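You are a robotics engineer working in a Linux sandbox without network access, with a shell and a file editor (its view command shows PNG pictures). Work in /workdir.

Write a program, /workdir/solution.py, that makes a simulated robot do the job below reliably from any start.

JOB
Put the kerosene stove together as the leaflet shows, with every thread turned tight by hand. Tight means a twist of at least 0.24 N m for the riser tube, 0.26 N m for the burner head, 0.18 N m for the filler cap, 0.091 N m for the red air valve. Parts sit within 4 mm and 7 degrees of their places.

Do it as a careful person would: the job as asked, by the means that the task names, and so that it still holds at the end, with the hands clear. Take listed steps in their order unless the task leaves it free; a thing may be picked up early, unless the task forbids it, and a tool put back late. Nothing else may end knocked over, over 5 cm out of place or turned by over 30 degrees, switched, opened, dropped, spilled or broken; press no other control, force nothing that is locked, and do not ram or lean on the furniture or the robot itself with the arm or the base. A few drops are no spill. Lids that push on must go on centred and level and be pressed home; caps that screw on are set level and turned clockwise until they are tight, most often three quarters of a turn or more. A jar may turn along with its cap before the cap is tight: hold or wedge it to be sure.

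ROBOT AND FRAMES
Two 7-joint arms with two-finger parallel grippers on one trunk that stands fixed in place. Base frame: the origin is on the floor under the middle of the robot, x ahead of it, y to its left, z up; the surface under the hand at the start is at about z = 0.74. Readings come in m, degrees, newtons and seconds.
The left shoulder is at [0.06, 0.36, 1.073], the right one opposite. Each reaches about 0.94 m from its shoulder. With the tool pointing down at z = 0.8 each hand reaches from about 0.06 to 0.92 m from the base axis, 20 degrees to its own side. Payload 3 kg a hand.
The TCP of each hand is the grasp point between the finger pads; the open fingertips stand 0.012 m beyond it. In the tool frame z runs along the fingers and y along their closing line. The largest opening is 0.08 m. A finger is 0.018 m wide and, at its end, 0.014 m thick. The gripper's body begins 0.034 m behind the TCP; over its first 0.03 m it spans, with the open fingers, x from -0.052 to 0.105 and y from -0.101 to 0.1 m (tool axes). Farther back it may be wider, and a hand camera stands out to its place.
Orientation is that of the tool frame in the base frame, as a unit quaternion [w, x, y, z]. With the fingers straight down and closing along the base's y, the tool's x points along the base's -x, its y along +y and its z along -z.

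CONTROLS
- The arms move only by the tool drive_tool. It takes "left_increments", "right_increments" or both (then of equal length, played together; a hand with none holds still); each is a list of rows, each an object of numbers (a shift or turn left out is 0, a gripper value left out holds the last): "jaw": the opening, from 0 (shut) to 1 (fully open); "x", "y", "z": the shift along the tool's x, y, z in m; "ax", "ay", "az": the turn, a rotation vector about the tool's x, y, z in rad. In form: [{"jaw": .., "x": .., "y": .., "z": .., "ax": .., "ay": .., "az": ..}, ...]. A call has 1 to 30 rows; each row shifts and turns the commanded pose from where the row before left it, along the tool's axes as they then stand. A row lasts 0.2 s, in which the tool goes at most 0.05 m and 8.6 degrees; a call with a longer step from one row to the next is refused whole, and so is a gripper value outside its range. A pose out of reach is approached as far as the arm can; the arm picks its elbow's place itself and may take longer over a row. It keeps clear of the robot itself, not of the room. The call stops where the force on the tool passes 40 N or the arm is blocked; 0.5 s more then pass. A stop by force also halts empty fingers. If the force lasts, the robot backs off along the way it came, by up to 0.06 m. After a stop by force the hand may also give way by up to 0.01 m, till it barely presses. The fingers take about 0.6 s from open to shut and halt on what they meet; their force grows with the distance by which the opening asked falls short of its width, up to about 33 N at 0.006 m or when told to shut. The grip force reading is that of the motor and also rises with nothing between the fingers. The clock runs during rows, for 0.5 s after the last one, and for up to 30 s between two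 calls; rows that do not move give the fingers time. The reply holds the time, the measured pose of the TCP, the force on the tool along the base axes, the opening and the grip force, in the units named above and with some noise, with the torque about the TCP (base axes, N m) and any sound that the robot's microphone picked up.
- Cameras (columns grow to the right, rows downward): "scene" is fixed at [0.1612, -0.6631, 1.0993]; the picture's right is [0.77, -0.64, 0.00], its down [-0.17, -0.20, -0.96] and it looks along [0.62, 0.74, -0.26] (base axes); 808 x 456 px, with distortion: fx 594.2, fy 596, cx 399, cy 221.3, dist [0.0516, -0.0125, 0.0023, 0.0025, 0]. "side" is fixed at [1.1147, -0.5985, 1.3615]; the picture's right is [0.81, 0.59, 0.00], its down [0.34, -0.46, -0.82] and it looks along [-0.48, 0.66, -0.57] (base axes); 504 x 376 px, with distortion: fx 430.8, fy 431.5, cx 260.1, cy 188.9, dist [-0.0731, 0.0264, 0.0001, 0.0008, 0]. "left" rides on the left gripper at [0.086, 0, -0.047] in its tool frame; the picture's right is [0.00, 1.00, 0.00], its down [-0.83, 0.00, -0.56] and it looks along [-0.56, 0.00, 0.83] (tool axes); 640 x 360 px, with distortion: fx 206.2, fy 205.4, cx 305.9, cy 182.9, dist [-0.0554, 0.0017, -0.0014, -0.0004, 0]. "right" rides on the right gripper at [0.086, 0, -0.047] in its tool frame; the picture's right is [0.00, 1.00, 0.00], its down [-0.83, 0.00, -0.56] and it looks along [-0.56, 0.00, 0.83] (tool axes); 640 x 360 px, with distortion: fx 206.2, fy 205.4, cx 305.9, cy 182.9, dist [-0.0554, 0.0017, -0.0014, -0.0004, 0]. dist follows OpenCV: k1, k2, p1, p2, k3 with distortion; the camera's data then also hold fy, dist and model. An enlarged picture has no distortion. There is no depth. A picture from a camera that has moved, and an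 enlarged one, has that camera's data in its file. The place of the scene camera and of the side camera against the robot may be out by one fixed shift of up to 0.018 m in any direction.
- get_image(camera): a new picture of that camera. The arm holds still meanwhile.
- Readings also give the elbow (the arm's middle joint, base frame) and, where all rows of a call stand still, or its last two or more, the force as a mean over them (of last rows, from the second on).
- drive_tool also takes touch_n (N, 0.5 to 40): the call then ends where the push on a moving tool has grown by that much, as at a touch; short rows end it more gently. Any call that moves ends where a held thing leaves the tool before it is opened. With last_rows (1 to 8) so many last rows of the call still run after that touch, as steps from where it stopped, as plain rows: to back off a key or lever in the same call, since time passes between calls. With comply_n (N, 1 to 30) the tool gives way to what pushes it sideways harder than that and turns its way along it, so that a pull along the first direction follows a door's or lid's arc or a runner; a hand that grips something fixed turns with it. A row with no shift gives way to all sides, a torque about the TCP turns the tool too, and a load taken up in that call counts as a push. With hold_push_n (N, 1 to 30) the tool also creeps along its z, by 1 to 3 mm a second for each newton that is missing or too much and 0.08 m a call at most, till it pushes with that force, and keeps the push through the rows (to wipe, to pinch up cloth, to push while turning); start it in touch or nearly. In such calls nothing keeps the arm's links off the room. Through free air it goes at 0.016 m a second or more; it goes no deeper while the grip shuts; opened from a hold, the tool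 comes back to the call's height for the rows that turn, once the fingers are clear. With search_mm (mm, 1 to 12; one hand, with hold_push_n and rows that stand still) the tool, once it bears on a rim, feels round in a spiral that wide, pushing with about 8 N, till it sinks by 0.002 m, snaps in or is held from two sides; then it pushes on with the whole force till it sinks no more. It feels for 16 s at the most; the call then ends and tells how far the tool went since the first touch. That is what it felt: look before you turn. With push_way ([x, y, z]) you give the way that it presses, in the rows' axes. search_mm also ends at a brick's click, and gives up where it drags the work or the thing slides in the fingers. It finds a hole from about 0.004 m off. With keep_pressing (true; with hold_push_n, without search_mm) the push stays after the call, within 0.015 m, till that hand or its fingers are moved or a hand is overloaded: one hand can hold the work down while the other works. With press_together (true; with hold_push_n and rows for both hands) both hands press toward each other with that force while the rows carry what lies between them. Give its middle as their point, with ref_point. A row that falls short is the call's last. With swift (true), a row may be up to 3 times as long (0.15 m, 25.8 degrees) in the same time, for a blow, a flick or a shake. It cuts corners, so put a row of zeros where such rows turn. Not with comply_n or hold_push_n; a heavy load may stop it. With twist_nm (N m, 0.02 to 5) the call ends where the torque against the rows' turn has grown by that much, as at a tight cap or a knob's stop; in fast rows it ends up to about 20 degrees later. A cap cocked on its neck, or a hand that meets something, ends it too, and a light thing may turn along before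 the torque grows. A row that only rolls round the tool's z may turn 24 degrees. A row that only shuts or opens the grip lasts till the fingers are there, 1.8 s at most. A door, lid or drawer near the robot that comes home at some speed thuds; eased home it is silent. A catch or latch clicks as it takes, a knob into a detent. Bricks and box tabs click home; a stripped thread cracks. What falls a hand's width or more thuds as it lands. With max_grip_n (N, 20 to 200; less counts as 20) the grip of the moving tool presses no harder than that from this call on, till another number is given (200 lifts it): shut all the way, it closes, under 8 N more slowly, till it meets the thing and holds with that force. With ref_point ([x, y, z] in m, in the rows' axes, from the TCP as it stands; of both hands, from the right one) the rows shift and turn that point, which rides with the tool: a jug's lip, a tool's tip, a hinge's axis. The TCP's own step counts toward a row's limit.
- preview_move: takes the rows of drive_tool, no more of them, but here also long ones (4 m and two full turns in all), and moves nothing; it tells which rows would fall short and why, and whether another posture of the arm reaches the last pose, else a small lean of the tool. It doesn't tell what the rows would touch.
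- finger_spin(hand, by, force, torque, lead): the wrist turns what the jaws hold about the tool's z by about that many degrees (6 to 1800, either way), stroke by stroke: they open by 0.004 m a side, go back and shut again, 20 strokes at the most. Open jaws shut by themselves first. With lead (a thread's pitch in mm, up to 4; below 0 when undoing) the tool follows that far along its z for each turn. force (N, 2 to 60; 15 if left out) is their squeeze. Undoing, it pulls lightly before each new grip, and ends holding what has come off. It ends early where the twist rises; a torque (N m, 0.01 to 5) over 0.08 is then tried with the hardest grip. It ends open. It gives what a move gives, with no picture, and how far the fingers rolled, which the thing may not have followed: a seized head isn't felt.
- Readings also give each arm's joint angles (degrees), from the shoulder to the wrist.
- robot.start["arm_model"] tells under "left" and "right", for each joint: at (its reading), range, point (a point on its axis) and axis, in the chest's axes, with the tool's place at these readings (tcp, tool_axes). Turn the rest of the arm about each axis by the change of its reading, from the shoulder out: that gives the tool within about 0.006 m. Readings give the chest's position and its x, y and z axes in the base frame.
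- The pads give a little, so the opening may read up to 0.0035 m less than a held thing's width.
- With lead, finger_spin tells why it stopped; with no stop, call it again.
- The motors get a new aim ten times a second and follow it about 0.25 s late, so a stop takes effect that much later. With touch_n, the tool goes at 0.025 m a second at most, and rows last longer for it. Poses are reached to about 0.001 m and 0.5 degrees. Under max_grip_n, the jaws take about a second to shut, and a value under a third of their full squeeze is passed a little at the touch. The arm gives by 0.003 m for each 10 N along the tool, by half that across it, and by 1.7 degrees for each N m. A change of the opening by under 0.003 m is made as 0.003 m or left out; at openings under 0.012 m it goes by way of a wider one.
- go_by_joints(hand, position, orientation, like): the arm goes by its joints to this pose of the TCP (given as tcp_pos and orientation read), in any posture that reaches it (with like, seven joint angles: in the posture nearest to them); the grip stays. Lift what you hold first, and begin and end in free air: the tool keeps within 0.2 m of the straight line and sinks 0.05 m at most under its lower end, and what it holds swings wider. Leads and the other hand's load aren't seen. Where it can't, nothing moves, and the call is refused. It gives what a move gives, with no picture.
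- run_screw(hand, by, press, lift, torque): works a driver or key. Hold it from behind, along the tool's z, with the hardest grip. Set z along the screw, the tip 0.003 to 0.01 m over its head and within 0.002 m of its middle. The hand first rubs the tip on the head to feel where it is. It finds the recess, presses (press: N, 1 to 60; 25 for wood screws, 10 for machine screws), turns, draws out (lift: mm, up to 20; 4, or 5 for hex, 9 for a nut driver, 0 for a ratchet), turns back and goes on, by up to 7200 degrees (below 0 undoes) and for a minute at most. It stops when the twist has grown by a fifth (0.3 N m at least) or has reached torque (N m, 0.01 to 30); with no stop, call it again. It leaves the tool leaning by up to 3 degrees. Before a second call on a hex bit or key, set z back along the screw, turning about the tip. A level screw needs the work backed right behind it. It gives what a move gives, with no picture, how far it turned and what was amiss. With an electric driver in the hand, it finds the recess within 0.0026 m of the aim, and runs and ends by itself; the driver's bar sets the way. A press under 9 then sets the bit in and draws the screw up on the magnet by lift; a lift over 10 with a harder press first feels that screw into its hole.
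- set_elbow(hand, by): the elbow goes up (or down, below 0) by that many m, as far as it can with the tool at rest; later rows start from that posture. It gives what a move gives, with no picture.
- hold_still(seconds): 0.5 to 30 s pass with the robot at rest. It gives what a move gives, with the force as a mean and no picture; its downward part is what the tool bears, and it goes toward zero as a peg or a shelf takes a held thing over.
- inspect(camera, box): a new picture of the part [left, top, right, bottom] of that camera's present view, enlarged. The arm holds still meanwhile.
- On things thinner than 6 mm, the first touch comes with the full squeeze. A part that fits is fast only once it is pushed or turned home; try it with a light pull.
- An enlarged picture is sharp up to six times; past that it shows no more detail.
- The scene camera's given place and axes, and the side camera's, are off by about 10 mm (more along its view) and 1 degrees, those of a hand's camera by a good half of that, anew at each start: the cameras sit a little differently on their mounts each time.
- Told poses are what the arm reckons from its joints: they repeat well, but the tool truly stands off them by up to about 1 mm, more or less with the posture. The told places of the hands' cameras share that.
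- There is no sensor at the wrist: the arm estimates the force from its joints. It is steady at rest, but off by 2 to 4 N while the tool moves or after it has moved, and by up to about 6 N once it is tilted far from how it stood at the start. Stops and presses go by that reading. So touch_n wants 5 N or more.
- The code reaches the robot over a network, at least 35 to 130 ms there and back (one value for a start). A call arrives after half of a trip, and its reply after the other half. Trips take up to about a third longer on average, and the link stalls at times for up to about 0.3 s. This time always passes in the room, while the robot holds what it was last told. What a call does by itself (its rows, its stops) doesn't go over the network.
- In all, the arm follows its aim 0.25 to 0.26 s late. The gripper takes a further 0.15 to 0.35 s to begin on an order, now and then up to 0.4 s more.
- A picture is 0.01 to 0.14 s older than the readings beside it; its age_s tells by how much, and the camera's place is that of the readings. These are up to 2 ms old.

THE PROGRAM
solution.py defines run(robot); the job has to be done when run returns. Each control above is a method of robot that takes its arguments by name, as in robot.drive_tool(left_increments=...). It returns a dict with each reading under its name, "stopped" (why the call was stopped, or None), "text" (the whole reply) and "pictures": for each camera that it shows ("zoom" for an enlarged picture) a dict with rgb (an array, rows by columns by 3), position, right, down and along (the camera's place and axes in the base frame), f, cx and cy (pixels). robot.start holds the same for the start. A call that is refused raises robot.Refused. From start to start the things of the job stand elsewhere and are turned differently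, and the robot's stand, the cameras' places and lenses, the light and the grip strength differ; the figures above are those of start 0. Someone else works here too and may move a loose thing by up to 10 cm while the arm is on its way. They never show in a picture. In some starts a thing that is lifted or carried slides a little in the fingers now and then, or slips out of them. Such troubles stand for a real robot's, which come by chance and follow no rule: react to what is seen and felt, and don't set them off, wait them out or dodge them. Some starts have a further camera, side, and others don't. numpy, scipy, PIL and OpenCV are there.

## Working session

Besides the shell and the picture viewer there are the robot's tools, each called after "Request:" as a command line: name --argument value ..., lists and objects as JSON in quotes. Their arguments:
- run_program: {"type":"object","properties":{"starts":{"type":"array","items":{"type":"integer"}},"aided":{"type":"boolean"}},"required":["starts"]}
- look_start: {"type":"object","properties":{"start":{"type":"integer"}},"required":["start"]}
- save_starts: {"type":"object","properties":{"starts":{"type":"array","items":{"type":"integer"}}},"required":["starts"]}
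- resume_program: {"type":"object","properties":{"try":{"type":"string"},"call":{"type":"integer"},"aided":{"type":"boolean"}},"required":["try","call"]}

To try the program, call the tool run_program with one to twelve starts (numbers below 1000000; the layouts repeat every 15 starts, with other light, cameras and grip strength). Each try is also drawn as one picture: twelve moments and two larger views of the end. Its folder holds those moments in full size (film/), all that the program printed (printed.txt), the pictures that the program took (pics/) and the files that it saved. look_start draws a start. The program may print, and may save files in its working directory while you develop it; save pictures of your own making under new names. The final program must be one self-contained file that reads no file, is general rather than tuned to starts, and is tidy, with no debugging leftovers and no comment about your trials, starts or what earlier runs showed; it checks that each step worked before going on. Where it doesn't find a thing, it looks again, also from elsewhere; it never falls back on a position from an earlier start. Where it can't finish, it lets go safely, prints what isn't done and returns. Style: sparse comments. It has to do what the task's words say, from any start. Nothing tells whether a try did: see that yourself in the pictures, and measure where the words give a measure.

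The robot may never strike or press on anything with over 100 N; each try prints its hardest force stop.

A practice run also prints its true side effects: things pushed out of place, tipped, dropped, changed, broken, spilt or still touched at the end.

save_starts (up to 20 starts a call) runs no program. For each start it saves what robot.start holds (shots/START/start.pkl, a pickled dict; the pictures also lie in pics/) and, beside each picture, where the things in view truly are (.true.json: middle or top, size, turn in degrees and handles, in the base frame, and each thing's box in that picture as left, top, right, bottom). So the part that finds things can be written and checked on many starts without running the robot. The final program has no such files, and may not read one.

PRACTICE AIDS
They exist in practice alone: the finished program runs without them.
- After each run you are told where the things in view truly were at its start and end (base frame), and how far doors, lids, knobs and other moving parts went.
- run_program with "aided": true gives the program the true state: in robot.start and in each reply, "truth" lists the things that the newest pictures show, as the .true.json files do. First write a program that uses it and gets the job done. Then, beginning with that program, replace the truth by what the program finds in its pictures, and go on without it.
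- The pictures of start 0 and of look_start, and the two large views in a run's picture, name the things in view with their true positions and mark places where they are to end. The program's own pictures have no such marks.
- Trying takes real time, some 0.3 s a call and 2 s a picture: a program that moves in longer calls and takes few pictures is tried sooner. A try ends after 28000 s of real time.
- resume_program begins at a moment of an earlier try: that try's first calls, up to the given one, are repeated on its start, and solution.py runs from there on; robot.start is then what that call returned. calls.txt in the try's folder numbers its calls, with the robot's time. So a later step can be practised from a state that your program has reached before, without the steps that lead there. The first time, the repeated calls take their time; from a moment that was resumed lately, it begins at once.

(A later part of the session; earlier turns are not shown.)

```bash
cd /workdir && cat src/a_geom.py src/b_models.py
```

```text
"""Assembles the kerosene stove in the order of its leaflet.

Every part has a 3-D model. The hand cameras are calibrated on the fingers, parts are found by
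colour and measured by fitting their models to the edges in enlarged pictures. Grasps and paths
are chosen with a model of the arms and of the things on the table.
"""
import collections
import contextlib
import functools
import itertools

import cv2
import numpy as np
from scipy.spatial import ConvexHull, cKDTree
from scipy.spatial.transform import Rotation

MM = 1e-3
DEG = np.pi / 180
EX, EY, EZ = np.eye(3)
EYE = np.eye(4)


# ---------------------------------------------------------------- poses

def norm(v):
    return np.linalg.norm(v, axis=-1)


def unit(v):
    v = np.asarray(v, float)
    return v / np.maximum(norm(v), 1e-12)[..., None]


def rot(vector):
    return cv2.Rodrigues(np.asarray(vector, float))[0]


def rotvec(R):
    return Rotation.from_matrix(R).as_rotvec()


def pose(p=(0, 0, 0), R=None):
    T = np.eye(4)
    T[:3, 3] = p
    if R is not None:
        T[:3, :3] = R
    return T


inv = np.linalg.inv


def apply(T, points):
    return np.asarray(points) @ T[:3, :3].T + T[:3, 3]


def shifted(T, by):
    T = np.array(T)
    T[..., :3, 3] += by
    return T


def turned(T, vector, about):
    R = rot(vector)
    return pose(about + R @ (T[:3, 3] - about), R @ T[:3, :3])


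def between(start, goal, count, about=np.zeros(3)):
    """Poses from start to goal in so many steps. The point `about` goes straight."""
    w = rotvec(start[:3, :3].T @ goal[:3, :3])
    a, b = apply(start, about), apply(goal, about)
    return np.array([pose(a + (b - a) * s, start[:3, :3] @ rot(w * s)) for s in np.linspace(0, 1, count + 1)]) @ pose(-about)


def spin(angle):
    return pose(R=rot(EZ * angle))


def spun_like(T, other):
    """T, turned about its own z to come nearest to the other pose."""
    R = T[:3, :3].T @ other[:3, :3]
    return T @ spin(np.arctan2(R[1, 0] - R[0, 1], R[0, 0] + R[1, 1]))


def lift(z):
    return pose(EZ * z)


def angle_between(a, b):
    return np.arctan2(norm(np.cross(a, b)), np.dot(a, b))


def swing(a, b):
    """The least rotation that takes direction a to b, as a vector."""
    axis = np.cross(a, b)
    if norm(axis) < 1e-9:
        axis = np.cross(a, [0.36, 0.48, 0.8])
    return unit(axis) * angle_between(a, b)


def heading(v):
    return np.arctan2(v[1], v[0])


def bearing(angle):
    return np.array([np.cos(angle), np.sin(angle), 0.0])


def wrap(angle, period=2 * np.pi):
    return (angle + period / 2) % period - period / 2


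# ---------------------------------------------------------------- shapes

class Lathe:
    """Solid of revolution. The profile (r, z in mm) runs outward, up and inward again."""

    def __init__(self, paint, profile, T=EYE):
        self.paint, self.T = paint, T
        self.a = np.array(profile, float) * MM
        self.b = np.roll(self.a, -1, 0)
        step = self.b - self.a
        self.length = norm(step)
        self.n = unit(step[:, ::-1] * [1, -1])
        self.real = self.a[:, 0] + self.b[:, 0] > 0
        z = self.a[:, 1]
        self.centre = apply(T, EZ * (z.min() + z.max()) / 2)
        self.radius = np.hypot(self.a[:, 0].max(), np.ptp(z) / 2)
        self.corners = apply(T, np.concatenate([revolve(self.a, np.full(len(z), k * np.pi / 2)) for k in range(4)]))

    def edges(self, eye, step):
        """Points, tangents and outward directions of the creases and outlines that face the eye."""
        eye = apply(inv(self.T), eye)
        count = np.where(self.a[:, 0] > 0, np.clip(self.a[:, 0] * 2 * np.pi / step, 12, 160), 0).astype(int)
        i = np.repeat(np.arange(len(count)), count)
        phi = np.concatenate([np.arange(n) * 2 * np.pi / max(n, 1) for n in count])
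        points, before, after = (revolve(v, phi) for v in (self.a[i], self.n[i - 1], self.n[i]))
        front = [((eye - points) * n).sum(1) > 0 for n in (before, after)]
        sharp = (before * after).sum(1) < np.cos(24 * DEG)
        keep = (front[0] != front[1]) | (front[0] & sharp)
        rims = points, revolve(np.array([[1.0, 0.0]]), phi + np.pi / 2), unit(before + after), keep

        j = np.flatnonzero(self.real & (np.abs(self.n[:, 0]) > 0.05))
        count = np.clip(np.round(self.length[j] / step), 1, 60).astype(int)
        along = np.concatenate([(np.arange(n) + 0.5) / n for n in count])[:, None]
        j = np.repeat(j, count)
        a, n, d = self.a[j], self.n[j], (self.b - self.a)[j]
        cos = (n[:, 0] * a[:, 0] - n[:, 1] * (eye[2] - a[:, 1])) / (n[:, 0] * max(norm(eye[:2]), 1e-9))
        sides = []
        for sign in (-1, 1):
            phi = heading(eye) + sign * np.arccos(np.clip(cos, -1, 1))
            sides.append((revolve(a + along * d, phi), unit(revolve(d, phi)), revolve(n, phi), np.abs(cos) < 1))
        points, tangents, outward, keep = map(np.concatenate, zip(rims, *sides))
        R = self.T[:3, :3]
        return apply(self.T, points), tangents @ R.T, outward @ R.T, keep

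    def hit(self, origins, rays):
        """Distance along each ray to the surface, infinite where it misses."""
        o, d = apply(inv(self.T), origins), rays @ self.T[:3, :3]
        a, span = self.a[self.real], (self.b - self.a)[self.real]
        dz = np.where(np.abs(span[:, 1]) < 2e-6, 2e-6, span[:, 1])
        slope, z = span[:, 0] / dz, o[:, 2:] - a[:, 1]
        r, dr = a[:, 0] + slope * z, slope * d[:, 2:]
        A = (d[:, :2] ** 2).sum(1)[:, None] - dr ** 2
        B = (o[:, :2] * d[:, :2]).sum(1)[:, None] - r * dr
        C = (o[:, :2] ** 2).sum(1)[:, None] - r ** 2
        best = np.full(len(o), np.inf)
        with np.errstate(all='ignore'):
            root = np.sqrt(B * B - A * C)
            for t in ((-B - root) / A, (-B + root) / A):
                part = (z + t * d[:, 2:]) / dz
                best = np.minimum(best, np.where((t > 0) & (part >= 0) & (part <= 1), t, np.inf).min(1))
        return best

    def cloud(self, step):
        out = []
        for a, b, length in zip(self.a[self.real], self.b[self.real], self.length[self.real]):
            for p in np.linspace(a, b, int(length / step) + 1, endpoint=False):
                out.append(revolve(p[None], np.linspace(0, 2 * np.pi, int(p[0] * 2 * np.pi / step) + 4)[:-1]))
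        return apply(self.T, np.concatenate(out))


def revolve(rz, phi):
    return np.stack([rz[:, 0] * np.cos(phi), rz[:, 0] * np.sin(phi), rz[:, 1] + 0 * phi], 1)


class Convex:
    """Convex solid round some corners (mm)."""

    def __init__(self, paint, corners, T=EYE):
        self.paint = paint
        self.corners = apply(T, np.array(corners, float) * MM)
        self.hull = ConvexHull(self.corners)
        self.planes = self.hull.equations
        self.creases = sorted((*sorted(np.delete(self.hull.simplices[i], k)), i, j)
                              for i, row in enumerate(self.hull.neighbors) for k, j in enumerate(row)
                              if i < j and self.planes[i, :3] @ self.planes[j, :3] < 0.99)
        self.centre = self.corners.mean(0)
        self.radius = norm(self.corners - self.centre).max()

    def edges(self, eye, step):
        p, q, i, j = np.array(self.creases).T
        count = np.clip(np.round(norm(self.corners[q] - self.corners[p]) / step), 1, 60).astype(int)
        along = np.concatenate([(np.arange(n) + 0.5) / n for n in count])[:, None]
        p, q, i, j = (np.repeat(v, count) for v in (p, q, i, j))
        d = self.corners[q] - self.corners[p]
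        front = self.planes[:, :3] @ eye + self.planes[:, 3] > 0
        return self.corners[p] + along * d, unit(d), unit(self.planes[i, :3] + self.planes[j, :3]), front[i] | front[j]

    def hit(self, origins, rays):
        rate, height = rays @ self.planes[:, :3].T, origins @ self.planes[:, :3].T + self.planes[:, 3]
        t = -height / np.where(np.abs(rate) < 1e-12, 1e-12, rate)
        enter, leave = np.where(rate < 0, t, -np.inf).max(1), np.where(rate >= 0, t, np.inf).min(1)
        return np.where((enter < leave) & (leave > 0), np.maximum(enter, 0), np.inf)

    def cloud(self, step):
        out = []
        for triangle in self.corners[self.hull.simplices]:
            n = int(norm(triangle - np.roll(triangle, 1, 0)).max() / step) + 1
            out.append(np.array([(i, j, n - i - j) for i in range(n + 1) for j in range(n + 1 - i)]) / n @ triangle)
        return thin(np.concatenate(out), step * 0.7)


def block(paint, xs, ys, zs, T=EYE):
    return Convex(paint, list(itertools.product(xs, ys, zs)), T)


def thin(points, step):
    return points[np.unique(np.round(points / step).astype(int), axis=0, return_index=True)[1]]


class Model:
    """A rigid thing. Its origin is the middle of its foot and its z is its axis. `folds` is 0 for a round thing."""

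    def __init__(self, *solids, folds=0):
        self.solids, self.folds = solids, folds
        self.corners = np.concatenate([s.corners for s in solids])
        self.low, self.high = self.corners.min(0), self.corners.max(0)
        self.centre = (self.low + self.high) / 2 * ([1, 1, 1] if folds == 1 else EZ)
        self.radius = norm(self.corners - self.centre).max()

    def edges(self, eye, step):
        return map(np.concatenate, zip(*(s.edges(eye, step) for s in self.solids)))

    def hit(self, origins, rays):
        """For each ray the distance to the model and the number of the solid that it meets."""
        origins = np.broadcast_to(origins, rays.shape)
        distance, which = np.full(len(rays), np.inf), np.full(len(rays), -1)
        some = np.flatnonzero(norm(np.cross(self.centre - origins, rays)) < 1.1 * self.radius)
        for k, solid in enumerate(self.solids if len(some) else ()):
            near = some[norm(np.cross(solid.centre - origins[some], rays[some])) < solid.radius]
            if len(near):
                t = solid.hit(origins[near], rays[near])
                closer = t < distance[near]
                distance[near[closer]], which[near[closer]] = t[closer], k
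        return distance, which

    def cloud(self):
        step = float(np.clip(self.radius / 20, 2.5 * MM, 9 * MM))
        return thin(np.concatenate([s.cloud(step) for s in self.solids]), 0.7 * step)

    def tipping(self):
        """The tilt at which it topples from its foot."""
        return np.arctan2(norm(self.corners[self.corners[:, 2] < 0.1 * MM, :2]).max(), self.cloud[:, 2].mean())

    def rests(self):
        """The poses in which it can lie on a level top, upright first."""
        out = [EYE]
        for side in [EYE, spin(np.pi / 2)][:1 + (self.folds == 2)]:
            hull, weight = ConvexHull(apply(side, self.corners)[:, 1:]), self.cloud.mean(0)[1:]
            for ends, (ny, nz, offset) in zip(hull.points[hull.simplices], hull.equations):
                along = (ends - weight) @ [nz, -ny]
                if ny < 1e-6 and nz > -0.9 and np.ptp(along) > 0.3 * self.radius and along.min() < 2 * MM and along.max() > -2 * MM:
                    out.append(pose(-offset * EZ, rot(EX * np.arccos(np.clip(-nz, -1, 1)))) @ side)
        return out


# ---------------------------------------------------------------- the stove and the hand (mm)

TABLE = 0.74
SOCKETS = [pose(bearing(a * DEG) * 88.2 * MM) @ lift(75.6 * MM) for a in (30, 150, 270)]
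NECK = pose(bearing(210 * DEG) * 54.2 * MM) @ lift(100.7 * MM)
PUMP = spin(330 * DEG) @ pose([83.4 * MM, 0, 111.1 * MM], rot(EY * 40 * DEG))
BOSS = lift(88.8 * MM)


def mouth(outer, inner, depth):
    return [(outer, -0.6), (outer - 0.6, 0), (inner, 0), (inner, -depth), (0, -depth)]


def capped(radius, height, bevel):
    return [(radius, height - bevel), (radius - bevel, height)]


TANK = Model(
    Lathe('brass', [(0, 14), (75, 14), (77.7, 14.7), (79.3, 16.4), (79.9, 19), (79.9, 58.2), (79.2, 60.9), (77.4, 63.2),
                    (74.9, 64.9), (68, 69), (60, 72.8), (45, 76.6), (30, 79.6), (13, 81.3), (0, 81.5)]),
    Lathe('brass', [(0, -10), (14, -10), (14, 0), (4.55, 0), *capped(4.55, 10.9, 0.9), (0, 10.9)], BOSS),
    Lathe('brass', [(0, -35), (11.45, -35), *mouth(11.45, 7.66, 22)], NECK),
    Lathe('brass', [(0, -60), (10.4, -60), *mouth(10.4, 7.25, 38)], PUMP),
    *(Lathe('brass', [(0, -75.6), (9.6, -75.6), (9.6, -71.6), (8.45, -66.6), *mouth(8.45, 4.72, 28)], T) for T in SOCKETS),
    folds=1)
STRAINER = Model(
    Lathe('black', [(0, 0), (7.05, 0), (7.05, 14), (0, 14)]),
    Lathe('grey', [(0, 14), (10.5, 14), (10.5, 23), (7.5, 23), (7.5, 22.9), (0, 22.9)]))
FILLER_CAP = Model(
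    Lathe('brass', [(12, 0), (16.35, 0), *capped(16.35, 24, 1.5), (2.35, 24), *capped(2.35, 32, 0.7), (0, 32), (0, 20), (12, 20)]))
VALVE = Model(
    Lathe('red', [(2.8, 0), (5.8, 0), (5.8, 9), (2.8, 9)]),
    *(Convex('red', [(x, y, z) for y in (-1.75, 1.75) for x, z in ((4, 0.4), (13.8, 8.8), (13.9, 13), (9.1, 15.7), (4, 6.6))],
             spin(a)) for a in (0, np.pi)),
    folds=2)
PLUNGER = Model(
    Lathe('brown', [(0, 0), (5.3, 0), (6.85, 1.5), (6.85, 32), (0, 32)]),
    Lathe('brass', [(0, 32), (12, 32), (12, 40.1), (2.45, 40.1), (2.45, 50), (0, 50)]),
    Lathe('black', [(0, 50), (6.5, 50), (9.45, 52.2), (9.45, 61.8), (7, 65.1), (0, 65.1)]))
RISER = Model(
    Lathe('brass', [(5.1, 0), (12.2, 0), (12.9, 0.7), (12.9, 14.4), (12.3, 14.8), (12.9, 15.2), (12.9, 26.2), (3.9, 26.2),
                    *capped(3.9, 41.2, 1), (0, 41.2), (0, 14), (5.1, 14)]))
SPIRIT_CUP = Model(Lathe('copper', [(4.6, 0), (25.1, 0), (25.1, 12), (22.5, 12), (22.5, 2.9), (4.6, 2.9)]))
BURNER = Model(
    Lathe('brown', [(4.5, 0), (9.3, 0), (9.3, 30), (29.1, 30), (29.1, 33), (23.55, 33), *capped(23.55, 44, 1.5), (15.5, 44),
                    *capped(15.5, 50, 1.5), (0, 50), (0, 14), (4.5, 14)]),
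    Lathe('brass', [(0, 50), (6.1, 50), *capped(6.1, 60, 1.2), (0, 60)]))
INNER_CAP = Model(Lathe('steel', [(6.8, 0), (10.5, 0), *capped(10.5, 15.1, 1.5), (0, 15.1), (0, 12), (6.8, 12)]))
OUTER_CAP = Model(Lathe('black', [(16.3, 0), (19.7, 0), *capped(19.7, 27, 1.55), (0, 27), (0, 24), (16.3, 24)]))
WIND_GUARD = Model(Lathe('blue', [(25.2, 0), (28.7, 0), *capped(28.7, 33.9, 0.6), (25.2, 33.9)]))
LEG = Model(
    Lathe('steel', [(0, 0), (4.6, 0), (4.6, 146), (7.5, 149.8), (7.5, 153), (2.96, 153), (2.96, 158), (0.9, 162), (0, 162)]))
PAN_RING = Model(
    Lathe('black', [(60.1, 0), (78.1, 0), (78.1, 9.6), (60.1, 9.6)]),
    *(Lathe('black', [(4.3, 0), (12.9, 0), (12.9, 9.5), (4.3, 9.5)], pose(T[:3, 3] * [1, 1, 0])) for T in SOCKETS),
    *(block('black', (36.5, 76), (-2.9, 2.9), (2.3, 14.6), spin(a * DEG)) for a in (90, 210, 330)),
    folds=3)
SLOTS = [pose([x * MM, 0, 7 * MM]) for x in (-100, -55, -10)]
BLOCK = Model(
    block('wood', (-125, 125), (-30, 30), (0, 26.5)),
    *(Lathe('black', [(0, 26.4), (r, 26.4), (r, 26.6), (0, 26.6)], pose(EX * x * MM)) for x, r in ((35, 7.5), (92, 10.3))),
    folds=1)
LEAFLET = Model(
    Convex('paper', [(x, y, z) for y in (-210, 210) for x, z in ((0, 1.5), (2, 0), (191, 265), (193, 263.5))]),
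    Convex('paper', [(x, y, z) for y in (-145, 145) for x, z in ((8, 0), (185, 0), (185, 2), (8, 2))]),
    folds=1)


def fingers(opening):
    """Both fingers in the tool's frame."""
    sections = ([(8.76, -6.57, 0, 9.41), (8.76, 8.42, 0, 9.41), (7.63, 9.55, 0, 9.41)],
                [(8.79, -6.57, 9.41, 14.44), (8.79, 8.42, 9.41, 14.18), (7.66, 9.55, 9.41, 14.18)],
                [(8.87, -6.57, 7.71, 15.4), (10.69, -27, 19.48, 27.21)])
    return Model(*(Convex('black', [(s * x, y, z) for x, z, *ys in section for y in ys for s in (-1, 1)],
                          pose([0.92 * MM, 0, 0.2 * MM]) @ spin(a) @ pose(EY * opening / 2))
                   for section in sections for a in (0, np.pi)), folds=1)


# boxes round the hand, as x, y and z spans in the tool's frame
PALM = [((-23, 23), (-102, 102), (-60, -34)), ((-32, 32), (-104, 104), (-122, -60)), ((-53, -30), (-22, 22), (-83, -46))]
CAMERA_AND_WRIST = [((72, 107), (-14, 14), (-84, -48)), ((20, 80), (-7, 7), (-104, -64)),
                    ((-27, 27), (30, 98), (-158, -114)), ((-42, 42), (-42, 42), (-290, -114))]


def hand_boxes(opening):
    half = opening / 2 / MM
    finger = [((-9, 9), (half, half + 15), (-6, 12.5)), ((-10, 10), (half + 6, half + 21), (-17, -6)),
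              ((-11, 11), (half + 12, half + 28), (-34, -17))]
    return np.array([*finger, *((x, (-y[1], -y[0]), z) for x, y, z in finger), *PALM, *CAMERA_AND_WRIST]) * MM


@functools.lru_cache(8)
def hand_in_view(opening):
    """What of the hand hides things from its own camera."""
    return Model(*fingers(opening).solids, *(block('grey', *b) for b in [*hand_boxes(opening)[[2, 5]] / MM, PALM[0]]))
```

```bash
cd /workdir && cat src/c_vision.py src/e_kin.py
```

```text
# ---------------------------------------------------------------- measuring in pictures

MOUNT = pose([0.086, 0, -0.047], np.array([EY, -unit([0.8275, 0, 0.5614]), unit([-0.5614, 0, 0.8275])]).T)
WAYS = 8

# hues as a line through (red, blue) tones, their spread, and the darkest and lightest tone; all relative to the table
PAINTS = {
    'table': ([(-0.05, 0), (0.06, 0)], 0.055, -1.1, 0.6),
    'black': ([(0.14, 0.02), (0.33, 0.05)], 0.08, -3, -0.3),
    'grey': ([(0.22, 0), (0.35, 0.03)], 0.07, -0.45, 2),
    'steel': ([(0, 0), (0.35, 0.03), (0.25, -0.05), (0.6, -0.4)], 0.07, -1.0, 2),
    'blue': ([(-0.33, 0.27), (-0.1, 0.15), (-0.15, 0.3), (0.12, 0.19)], 0.07, -2, 1),
    'brass': ([(0.12, -0.35), (0.17, -0.7), (0.4, -0.65), (0.35, -0.3), (0.55, -0.8), (0.8, -1.6)], 0.11, -2, 2),
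    'brown': ([(0.42, -0.24), (0.6, -0.4), (0.8, -0.65)], 0.1, -2, 0.3),
    'wood': ([(0.48, -0.27), (0.55, -0.4)], 0.08, -1.3, 0.5),
    'copper': ([(0.35, -0.12), (0.8, -0.36), (1.3, -0.8)], 0.11, -2, 2),
    'red': ([(0.65, 0.03), (1.0, -0.02), (1.45, -0.1)], 0.13, -2, 1),
    'paper': ([(0.25, 0.05), (0.35, -0.05), (0.45, -0.3)], 0.1, -0.5, 2),
}


class View:
    """A picture with its camera. `mount` is the true place of a hand camera on its tool."""

    def __init__(self, picture, mount=MOUNT):
        axes = Rotation.from_matrix(np.array([picture[k] for k in ('right', 'down', 'along')]).T).as_matrix()
        self.tool = pose(picture['position'], axes) @ inv(MOUNT)
        self.T = self.tool @ mount
        self.rgb = np.ascontiguousarray(picture['rgb'][..., :3])
        self.size = np.array(self.rgb.shape[1::-1])
        self.f = np.array([picture['f'], picture.get('fy', picture['f'])], float)
        self.c = np.array([picture['cx'], picture['cy']], float)
        self.dist = np.array(picture.get('dist', np.zeros(5)), float)
        self.slopes = self.maps = None
        self.blinds = []  # the hand itself
        self.table_tone = np.zeros(3)

    @property
    def eye(self):
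        return self.T[:3, 3]

    def project(self, points):
        return lens_project(apply(inv(self.T), points), self.f, self.c, self.dist)

    def rays(self, pixels):
        K = np.array([[self.f[0], 0, self.c[0]], [0, self.f[1], self.c[1]], [0, 0, 1]])
        flat = cv2.undistortPoints(np.asarray(pixels, float).reshape(-1, 1, 2), K, self.dist)[:, 0]
        return unit(np.c_[flat, np.ones(len(flat))]) @ self.T[:3, :3].T

    def on_level(self, pixels, z):
        rays = self.rays(pixels)
        return self.eye + rays * ((z - self.eye[2]) / np.minimum(rays[:, 2], -1e-3))[:, None]

    def inside(self, pixels, margin=3):
        return ((pixels > margin) & (pixels < self.size - 1 - margin)).all(-1)

    def pixel_size(self, point):
        return max(abs((point - self.eye) @ self.T[:3, 2]), 0.02) / self.f[0]

    def tones(self):
        """Logarithms of the brightness, of red over green and of blue over green."""
        r, g, b = cv2.split(np.log(cv2.GaussianBlur(self.rgb.astype(np.float32), (0, 0), 0.8) + 6))
        return cv2.merge([(r + g + b) / 3, r - g, b - g])

    def likeness(self, paint):
        """From 0 to 1: how much each pixel looks like the paint."""
        hues, spread, darkest, lightest = PAINTS[paint]
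        light, u, v = np.moveaxis(self.tones - self.table_tone.astype(np.float32), -1, 0)
        chart = np.full((400, 400), 255, np.uint8)
        cv2.polylines(chart, [np.int32(np.array(hues) * 100 + 200)], False, 0)
        chart = np.exp(-0.5 * (cv2.distanceTransform(chart, cv2.DIST_L2, 5) / (100 * spread)) ** 2)
        near = cv2.remap(chart, u * 100 + 200, v * 100 + 200, cv2.INTER_LINEAR, borderMode=cv2.BORDER_REPLICATE)
        return near * np.clip(1 + 4 * np.minimum(light - darkest, lightest - light), 0, 1)

    def gradients(self):
        if self.slopes is None:
            r, g, b = cv2.split((self.rgb.astype(np.float32) / 255) ** 0.75 * 255)
            planes = [cv2.GaussianBlur(p, (0, 0), s) for p, s in
                      (((r + g + b) / 3, 0.9), ((r - g) * 0.9, 1.3), ((r + g - 2 * b) * 0.4, 1.3))]
            self.slopes = [cv2.Sobel(cv2.merge(planes), cv2.CV_32F, dx, 1 - dx, scale=1 / 8) for dx in (1, 0)]
            self.grain = max(0.8, 2.2 * float(np.percentile(norm(self.slopes[0][::3, ::3]), 40)))
        return self.slopes

    def strength(self, ridge):
        ridge = np.maximum(ridge, 0)
        return ridge / (ridge + self.grain)

    def edge_maps(self, blur):
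        """For each direction a map of how near a sharp edge across it is, less the clutter round about."""
        if self.maps is None:
            gx, gy = self.gradients()
            self.maps = []
            for k in range(WAYS):
                c, s = np.float32(np.cos(k * np.pi / WAYS)), np.float32(np.sin(k * np.pi / WAYS))
                across, along = norm(gx * c + gy * s), norm(gy * c - gx * s)
                self.maps.append(self.strength(across - cv2.GaussianBlur(across, (0, 0), 3) - 0.7 * along - 0.2 * self.grain))
        near = [cv2.GaussianBlur(m, (0, 0), blur) for m in self.maps]
        return np.array([(m - 0.7 * cv2.GaussianBlur(m, (0, 0), 3 * blur + 2)) * blur for m in near])

    def crossings(self, pixels, normals, reach):
        """The three strongest edges along each normal: their offsets and strengths."""
        s = np.arange(-reach - 5, reach + 5.1, 0.5)
        tangents = normals[:, ::-1] * [1, -1]
        slopes = [0, 0]
        for aside in (-1.5, 0, 1.5):
            at = ((pixels + aside * tangents)[:, None] + s[:, None] * normals[:, None]).astype(np.float32)
            for k, g in enumerate(self.gradients()):
                slopes[k] = slopes[k] + cv2.remap(g, at, None, cv2.INTER_LINEAR, borderMode=cv2.BORDER_REPLICATE) / 3
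        across, along = (norm(slopes[0] * v[:, :1, None] + slopes[1] * v[:, 1:, None]) for v in (normals, tangents))
        ridge = across - cv2.GaussianBlur(across, (31, 1), 6, sigmaY=0.01)
        left, mid, right = ridge[:, :-2], ridge[:, 1:-1], ridge[:, 2:]
        peak = (mid > left) & (mid >= right) & (np.abs(s[1:-1]) <= reach)
        strength = peak * self.strength(mid - 0.5 * along[:, 1:-1] - 0.2 * self.grain)
        offset = s[1:-1] + 0.25 * (left - right) / np.minimum(left - 2 * mid + right, -1e-9) * peak
        best = np.argsort(-strength, 1)[:, :3]
        return np.take_along_axis(offset, best, 1), np.take_along_axis(strength, best, 1)


def lens_project(local, f, c, dist):
    depth = np.maximum(local[..., 2], 1e-3)
    x, y = local[..., 0] / depth, local[..., 1] / depth
    if dist.any():
        r2 = np.minimum(x * x + y * y, 5.0)
        g = 1 + dist[0] * r2 + dist[1] * r2 ** 2
        x, y = (x * g + 2 * dist[2] * x * y + dist[3] * (r2 + 2 * x * x),
                y * g + dist[2] * (r2 + 2 * y * y) + 2 * dist[3] * x * y)
    return np.stack([x, y], -1) * f + c


def hidden(points, eye, things):
    rays = unit(eye - points)
    out = np.zeros(len(points), bool)
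    for model, T in things:
        out |= model.hit(apply(inv(T), points), rays @ T[:3, :3])[0] < norm(eye - points)
    return out


def outline(view, model, T, others=(), spacing=5):
    """The model's visible edge points, with their pixels and their normals in the picture."""
    step = spacing * view.pixel_size(apply(T, model.centre))
    points, tangents, outward, keep = model.edges(apply(inv(T), view.eye), step)
    points, tangents, outward = apply(T, points[keep]), tangents[keep] @ T[:3, :3].T, outward[keep] @ T[:3, :3].T
    pixels = view.project(points)
    keep = view.inside(pixels)
    keep[keep] = ~hidden(points[keep] + 0.15 * MM * outward[keep], view.eye, [(model, T), *others, *view.blinds])
    points, pixels = points[keep], pixels[keep]
    along = unit(view.project(points + 0.1 * MM * tangents[keep]) - pixels)
    return points, pixels, along[:, ::-1] * [1, -1]


def search(view, model, T, shifts, others=(), blur=2.0, maps=None):
    """How well the model's edges fit the picture at each of the shifts."""
    points, _, normals = outline(view, model, T, others)
    if len(points) < 10:
        return np.zeros(len(shifts))
    some = slice(None, None, len(points) // 250 + 1)
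    way = np.round(np.arctan2(normals[some, 1], normals[some, 0]) * WAYS / np.pi).astype(int) % WAYS
    maps = view.edge_maps(blur) if maps is None else maps
    scores = []
    for part in np.array_split(shifts, len(shifts) // 2000 + 1):
        pixels = view.project(points[some] + part[:, None])
        u, v = np.moveaxis(np.clip(np.round(pixels), 0, view.size - 1).astype(int), -1, 0)
        scores.append((maps[way, v, u] * view.inside(pixels, 0)).mean(1))
    return np.concatenate(scores)


def grid(reach, step, axes=np.eye(3)):
    ticks = [np.arange(-int(r / step), int(r / step) + 1) * step for r in reach]
    return np.stack(np.meshgrid(*ticks, indexing='ij'), -1).reshape(-1, 3) @ axes.T


def refine(views, model, T, slack, others=(), axes=np.eye(3), prior=None, widths=(3, 2, 1.3, 1)):
    """Fits the pose to the edges. `slack`: how far it may shift along and turn about the axes, from the prior."""
    prior = T if prior is None else prior
    about = apply(prior, model.centre)
    stiffness = np.diag(1 / np.asarray(slack, float) ** 2)
    quality = 0.0
    for width in widths:
        rows, centre = [], apply(T, model.centre)
        for view in views:
            points, pixels, normals = outline(view, model, T, others)
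            if len(points) >= 10:
                grad = np.stack([((view.project(points + 1e-5 * a) - pixels) * normals).sum(1) / 1e-5 for a in np.eye(3)], 1)
                rows.append((np.c_[grad @ axes, np.cross(points - centre, grad) @ axes],
                             *view.crossings(pixels, normals, 3 * width + 1)))
        if not rows:
            return T, 0.0
        J, offsets, strengths = map(np.concatenate, zip(*rows))
        drift = np.r_[(centre - about) @ axes, rotvec(T[:3, :3] @ prior[:3, :3].T) @ axes]
        x = np.zeros(6)
        for _ in range(5):
            like = strengths * np.exp(-0.5 * ((offsets - (J @ x)[:, None]) / width) ** 2)
            like /= like.sum(1, keepdims=True) + 0.25
            weight = min(1.0, 120 * len(rows) / len(J)) / width ** 2
            x = np.linalg.solve(weight * (J.T * like.sum(1)) @ J + stiffness,
                                weight * J.T @ (like * offsets).sum(1) - stiffness @ drift)
        quality = (strengths * np.exp(-0.5 * ((offsets - (J @ x)[:, None]) / 1.2) ** 2)).max(1).mean()
        T = shifted(turned(T, axes @ x[3:], centre), axes @ x[:3])
    return T, float(quality)


def locate(views, model, guesses, reach, slack, others=(), axes=np.eye(3), tries=3):
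    """Searches round the guessed poses, then refines the best matches."""
    size = min(v.pixel_size(apply(guesses[0], model.centre)) for v in views)
    cells = np.prod([2 * r / size for r in reach if r > 0]) ** (1 / np.count_nonzero(reach))
    blur = float(np.clip(cells / (70 if np.count_nonzero(reach) < 3 else 22), 1.5, 6))
    shifts = grid(reach, blur * size, axes)
    maps = [v.edge_maps(blur) for v in views]
    found = []
    for guess in guesses:
        scores = sum(search(v, model, guess, shifts, others, maps=m) for v, m in zip(views, maps))
        for _ in range(tries):
            k = scores.argmax()
            found.append((scores[k], shifted(guess, shifts[k])))
            scores[norm(shifts - shifts[k]) < 3.5 * blur * size] = -1
    found.sort(key=lambda f: -f[0])
    widths = (max(2.5, 1.3 * blur), 2, 1.3, 1)
    return max((refine(views, model, T, slack, others, axes, widths=widths) for _, T in found[:tries]), key=lambda f: f[1])


def sample(view, model, T, count=250):
    """Evenly spread points of the model as the camera sees it, their paints and the pixels that each stands for."""
    corners = view.project(apply(T, list(itertools.product(*zip(model.low, model.high)))))
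    low, high = np.clip([corners.min(0), corners.max(0)], -view.size, 2 * view.size)
    step = max(np.sqrt(np.prod(high - low) / (3 * count)), 0.5)
    pixels = np.mgrid[low[0]:high[0] + step:step, low[1]:high[1] + step:step].reshape(2, -1).T
    rays = view.rays(pixels)
    distance, which = model.hit(apply(inv(T), view.eye), rays @ T[:3, :3])
    on = which >= 0
    return view.eye + rays[on] * distance[on, None], np.array([s.paint for s in model.solids])[which[on]], step ** 2


def lookup(view, image, points, outside=0.0):
    pixels = view.project(points)
    u, v = np.moveaxis(np.clip(np.round(pixels), 0, view.size - 1).astype(int), -1, 0)
    return np.where(view.inside(pixels, 0), image[v, u], outside)


def covered(view, things, step=3):
    """Mask of the pixels in which one of the things is."""
    pixels = np.mgrid[step // 2:view.size[1]:step, step // 2:view.size[0]:step][::-1].transpose(1, 2, 0)
    rays = view.rays(pixels)
    mask = np.zeros(len(rays), np.uint8)
    for model, T in things:
        mask[np.isfinite(model.hit(apply(inv(T), view.eye), rays @ T[:3, :3])[0])] = 1
    return cv2.resize(mask.reshape(pixels.shape[:2]), tuple(view.size), interpolation=cv2.INTER_NEAREST)


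def disc(radius):
    return cv2.getStructuringElement(cv2.MORPH_ELLIPSE, (2 * int(radius) + 1,) * 2)


def grown(mask, pixels):
    return cv2.dilate(np.uint8(mask), disc(pixels)) > 0


def colour_fit(view, model, T, others=()):
    """The share of the model that is in view, and how well the colours there agree with it."""
    points, paints, _ = sample(view, model, T)
    seen = view.inside(view.project(points)) & ~hidden(points, view.eye, [*others, *view.blinds])
    if seen.sum() < 5:
        return 0.0, 0.0
    agree = sum(lookup(view, view.likeness(p), points[seen & (paints == p)]).sum() for p in set(paints[seen]))
    return seen.mean(), agree / seen.sum()


# ---------------------------------------------------------------- the arm's kinematics

DOWN = np.diag([-1.0, 1.0, -1.0])
EASY_POSTURE = np.array([0, 35, 0, 90, 0, 60, -45]) * DEG
POSTURE_WEIGHT = np.array([0.0, 0.0, 1.0, 0.0, 0.5, 0.0, 0.0])

# balls that fill the forearm: from the wrist toward the elbow, along the wrist's axis, toward the hand, and their radius
FOREARM = np.array([(0, -10, 0, 44), (0, 35, 0, 44), (0, 85, 0, 44), (0, 0, 44, 44), (55, 88, 0, 38), (110, 78, 0, 38),
                    (165, 50, 0, 46), (215, 10, 0, 54), (270, 0, 0, 56), (330, 0, 0, 62)]) * MM
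UNDERSIDE = np.array([np.sin(a) * bearing(b) - np.cos(a) * EZ for a, n in ((0, 1), (0.7, 7), (1.4, 11))
                      for b in np.arange(n) * 2 * np.pi / n])


def aimed(yaw, pitch=0.0):
    """Tool axes, fingers down. The camera faces `yaw`; a positive pitch leans the fingers that way."""
    return rot(EZ * yaw) @ DOWN @ rot(-EY * pitch)


class Chain:
    """The joints of one arm. All methods take many postures at once."""

    def __init__(self, told, chest):
        self.zero = np.array(told['at']) * DEG
        self.points = apply(chest, told['point'])
        self.axes = unit(told['axis']) @ chest[:3, :3].T
        self.tool = chest @ pose(told['tcp'], Rotation.from_matrix(np.array(told['tool_axes']).T).as_matrix())
        self.low, self.high = np.array(told['range']).T * DEG + np.array([[4 * DEG], [-4 * DEG]])
        self.low[[3, 5]] = np.maximum(self.low[[3, 5]], [29 * DEG, 12 * DEG])  # stay off the stretched elbow and wrist
        self.shoulder = self.points[1]

    def may_reach(self, goals):
        """A quick test by the length of the arm."""
        wrist = apply(inv(self.tool), self.points[4])
        shoulder = np.einsum('...ji,...j->...i', goals[..., :3, :3], self.shoulder - goals[..., :3, 3])
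        span = np.hypot(norm(shoulder[..., :2]) - norm(wrist[:2]), shoulder[..., 2] - wrist[2])
        return span < norm(self.points[[1, 4]] - self.points[3]).sum()

    def forward(self, q):
        """Tool poses, and the points and axes of the joints."""
        R, p = np.tile(np.eye(3), (len(q), 1, 1)), np.zeros((len(q), 3))
        points, axes = [], []
        for k, (point, axis) in enumerate(zip(self.points, self.axes)):
            points.append(p + R @ point)
            axes.append(R @ axis)
            K, a = np.cross(np.eye(3), axis), (q[:, k] - self.zero[k])[:, None, None]
            R = R @ (np.eye(3) + np.sin(a) * K + (1 - np.cos(a)) * (K @ K))
            p = points[-1] - R @ point
        T = np.tile(EYE, (len(q), 1, 1))
        T[:, :3, :3], T[:, :3, 3] = R, p
        return T @ self.tool, np.stack(points, 1), np.stack(axes, 1)

    def forearm(self, q):
        """Points on the underside of the forearm and the wrist."""
        _, points, axes = self.forward(q)
        frame = np.stack([axes[:, 4], axes[:, 5], np.cross(axes[:, 5], axes[:, 6])], 1)
        frame[:, ::2] *= np.sign(((points[:, 3::3] - points[:, 5:6]) * frame[:, ::2]).sum(2, keepdims=True))
        centres = points[:, 5:6] + FOREARM[:, :3] @ frame
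        return (centres[:, :, None] + FOREARM[:, 3, None, None] * UNDERSIDE).reshape(len(q), -1, 3)

    def follow(self, goals, q, rounds=25, ease=0.0):
        """Postures near q that reach the goals, and whether they do."""
        q = np.array(q)
        for k in range(rounds + 1):
            T, points, axes = self.forward(q)
            miss = np.c_[goals[:, :3, 3] - T[:, :3, 3], 0.3 * rotvec(goals[:, :3, :3] @ T[:, :3, :3].transpose(0, 2, 1))]
            if k == rounds or (not ease and np.abs(miss).max() < 0.05 * MM):
                return q, norm(miss) < 0.7 * MM
            J = np.concatenate([np.cross(axes, T[:, None, :3, 3] - points), 0.3 * axes], 2)
            miss *= np.minimum(1, 0.1 / np.maximum(norm(miss), 1e-9))[:, None]
            crowded = np.maximum(self.low + 0.3 - q, 0) - np.maximum(q - self.high + 0.3, 0)
            wish = (POSTURE_WEIGHT * (EASY_POSTURE - q) + 6 * crowded) * ease * (k < rounds - 8)
            free = np.ones_like(q)
            for _ in range(2):
                Jf = J * free[..., None]
                rest = miss - np.einsum('nji,nj->ni', Jf, wish)
                push = np.linalg.solve(Jf.transpose(0, 2, 1) @ Jf + 1e-4 * np.eye(6), rest[..., None])
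                step = (Jf @ push)[..., 0] + wish * free
                free = free * ~(((q <= self.low) & (step < 0)) | ((q >= self.high) & (step > 0)))
            q = np.clip(q + step * np.minimum(1, 0.35 / np.maximum(np.abs(step).max(1), 1e-9))[:, None], self.low, self.high)

    def solve(self, goals):
        """Easy postures for the goals, and whether they reach them."""
        goals = np.asarray(goals)
        q = np.tile(EASY_POSTURE, (len(goals), 1))
        wrist = goals[:, :3, 3] - 0.2 * goals[:, :3, 2] - self.shoulder
        ahead = self.forward(q[:1])[0][0, :3, 3] - self.shoulder
        q[:, 0] += np.sign(self.axes[0, 2]) * wrap(heading(wrist.T) - heading(ahead))
        T, _, axes = self.forward(q)
        twist = Rotation.from_matrix(T[:, :3, :3].transpose(0, 2, 1) @ goals[:, :3, :3]).as_quat()
        q[:, 6] += wrap(2 * np.arctan2(twist[:, 2], twist[:, 3])) * np.sign(axes[0, 6] @ T[0, :3, 2])
        return self.follow(goals, np.clip(q, self.low, self.high), 32, 0.15)

    def strain(self, q):
        """Zero for a comfortable posture, about one at a joint's end."""
        slack = np.minimum(q - self.low, self.high - q)
        return (np.maximum(1 - slack / (22 * DEG), 0) ** 2).sum(-1)
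```

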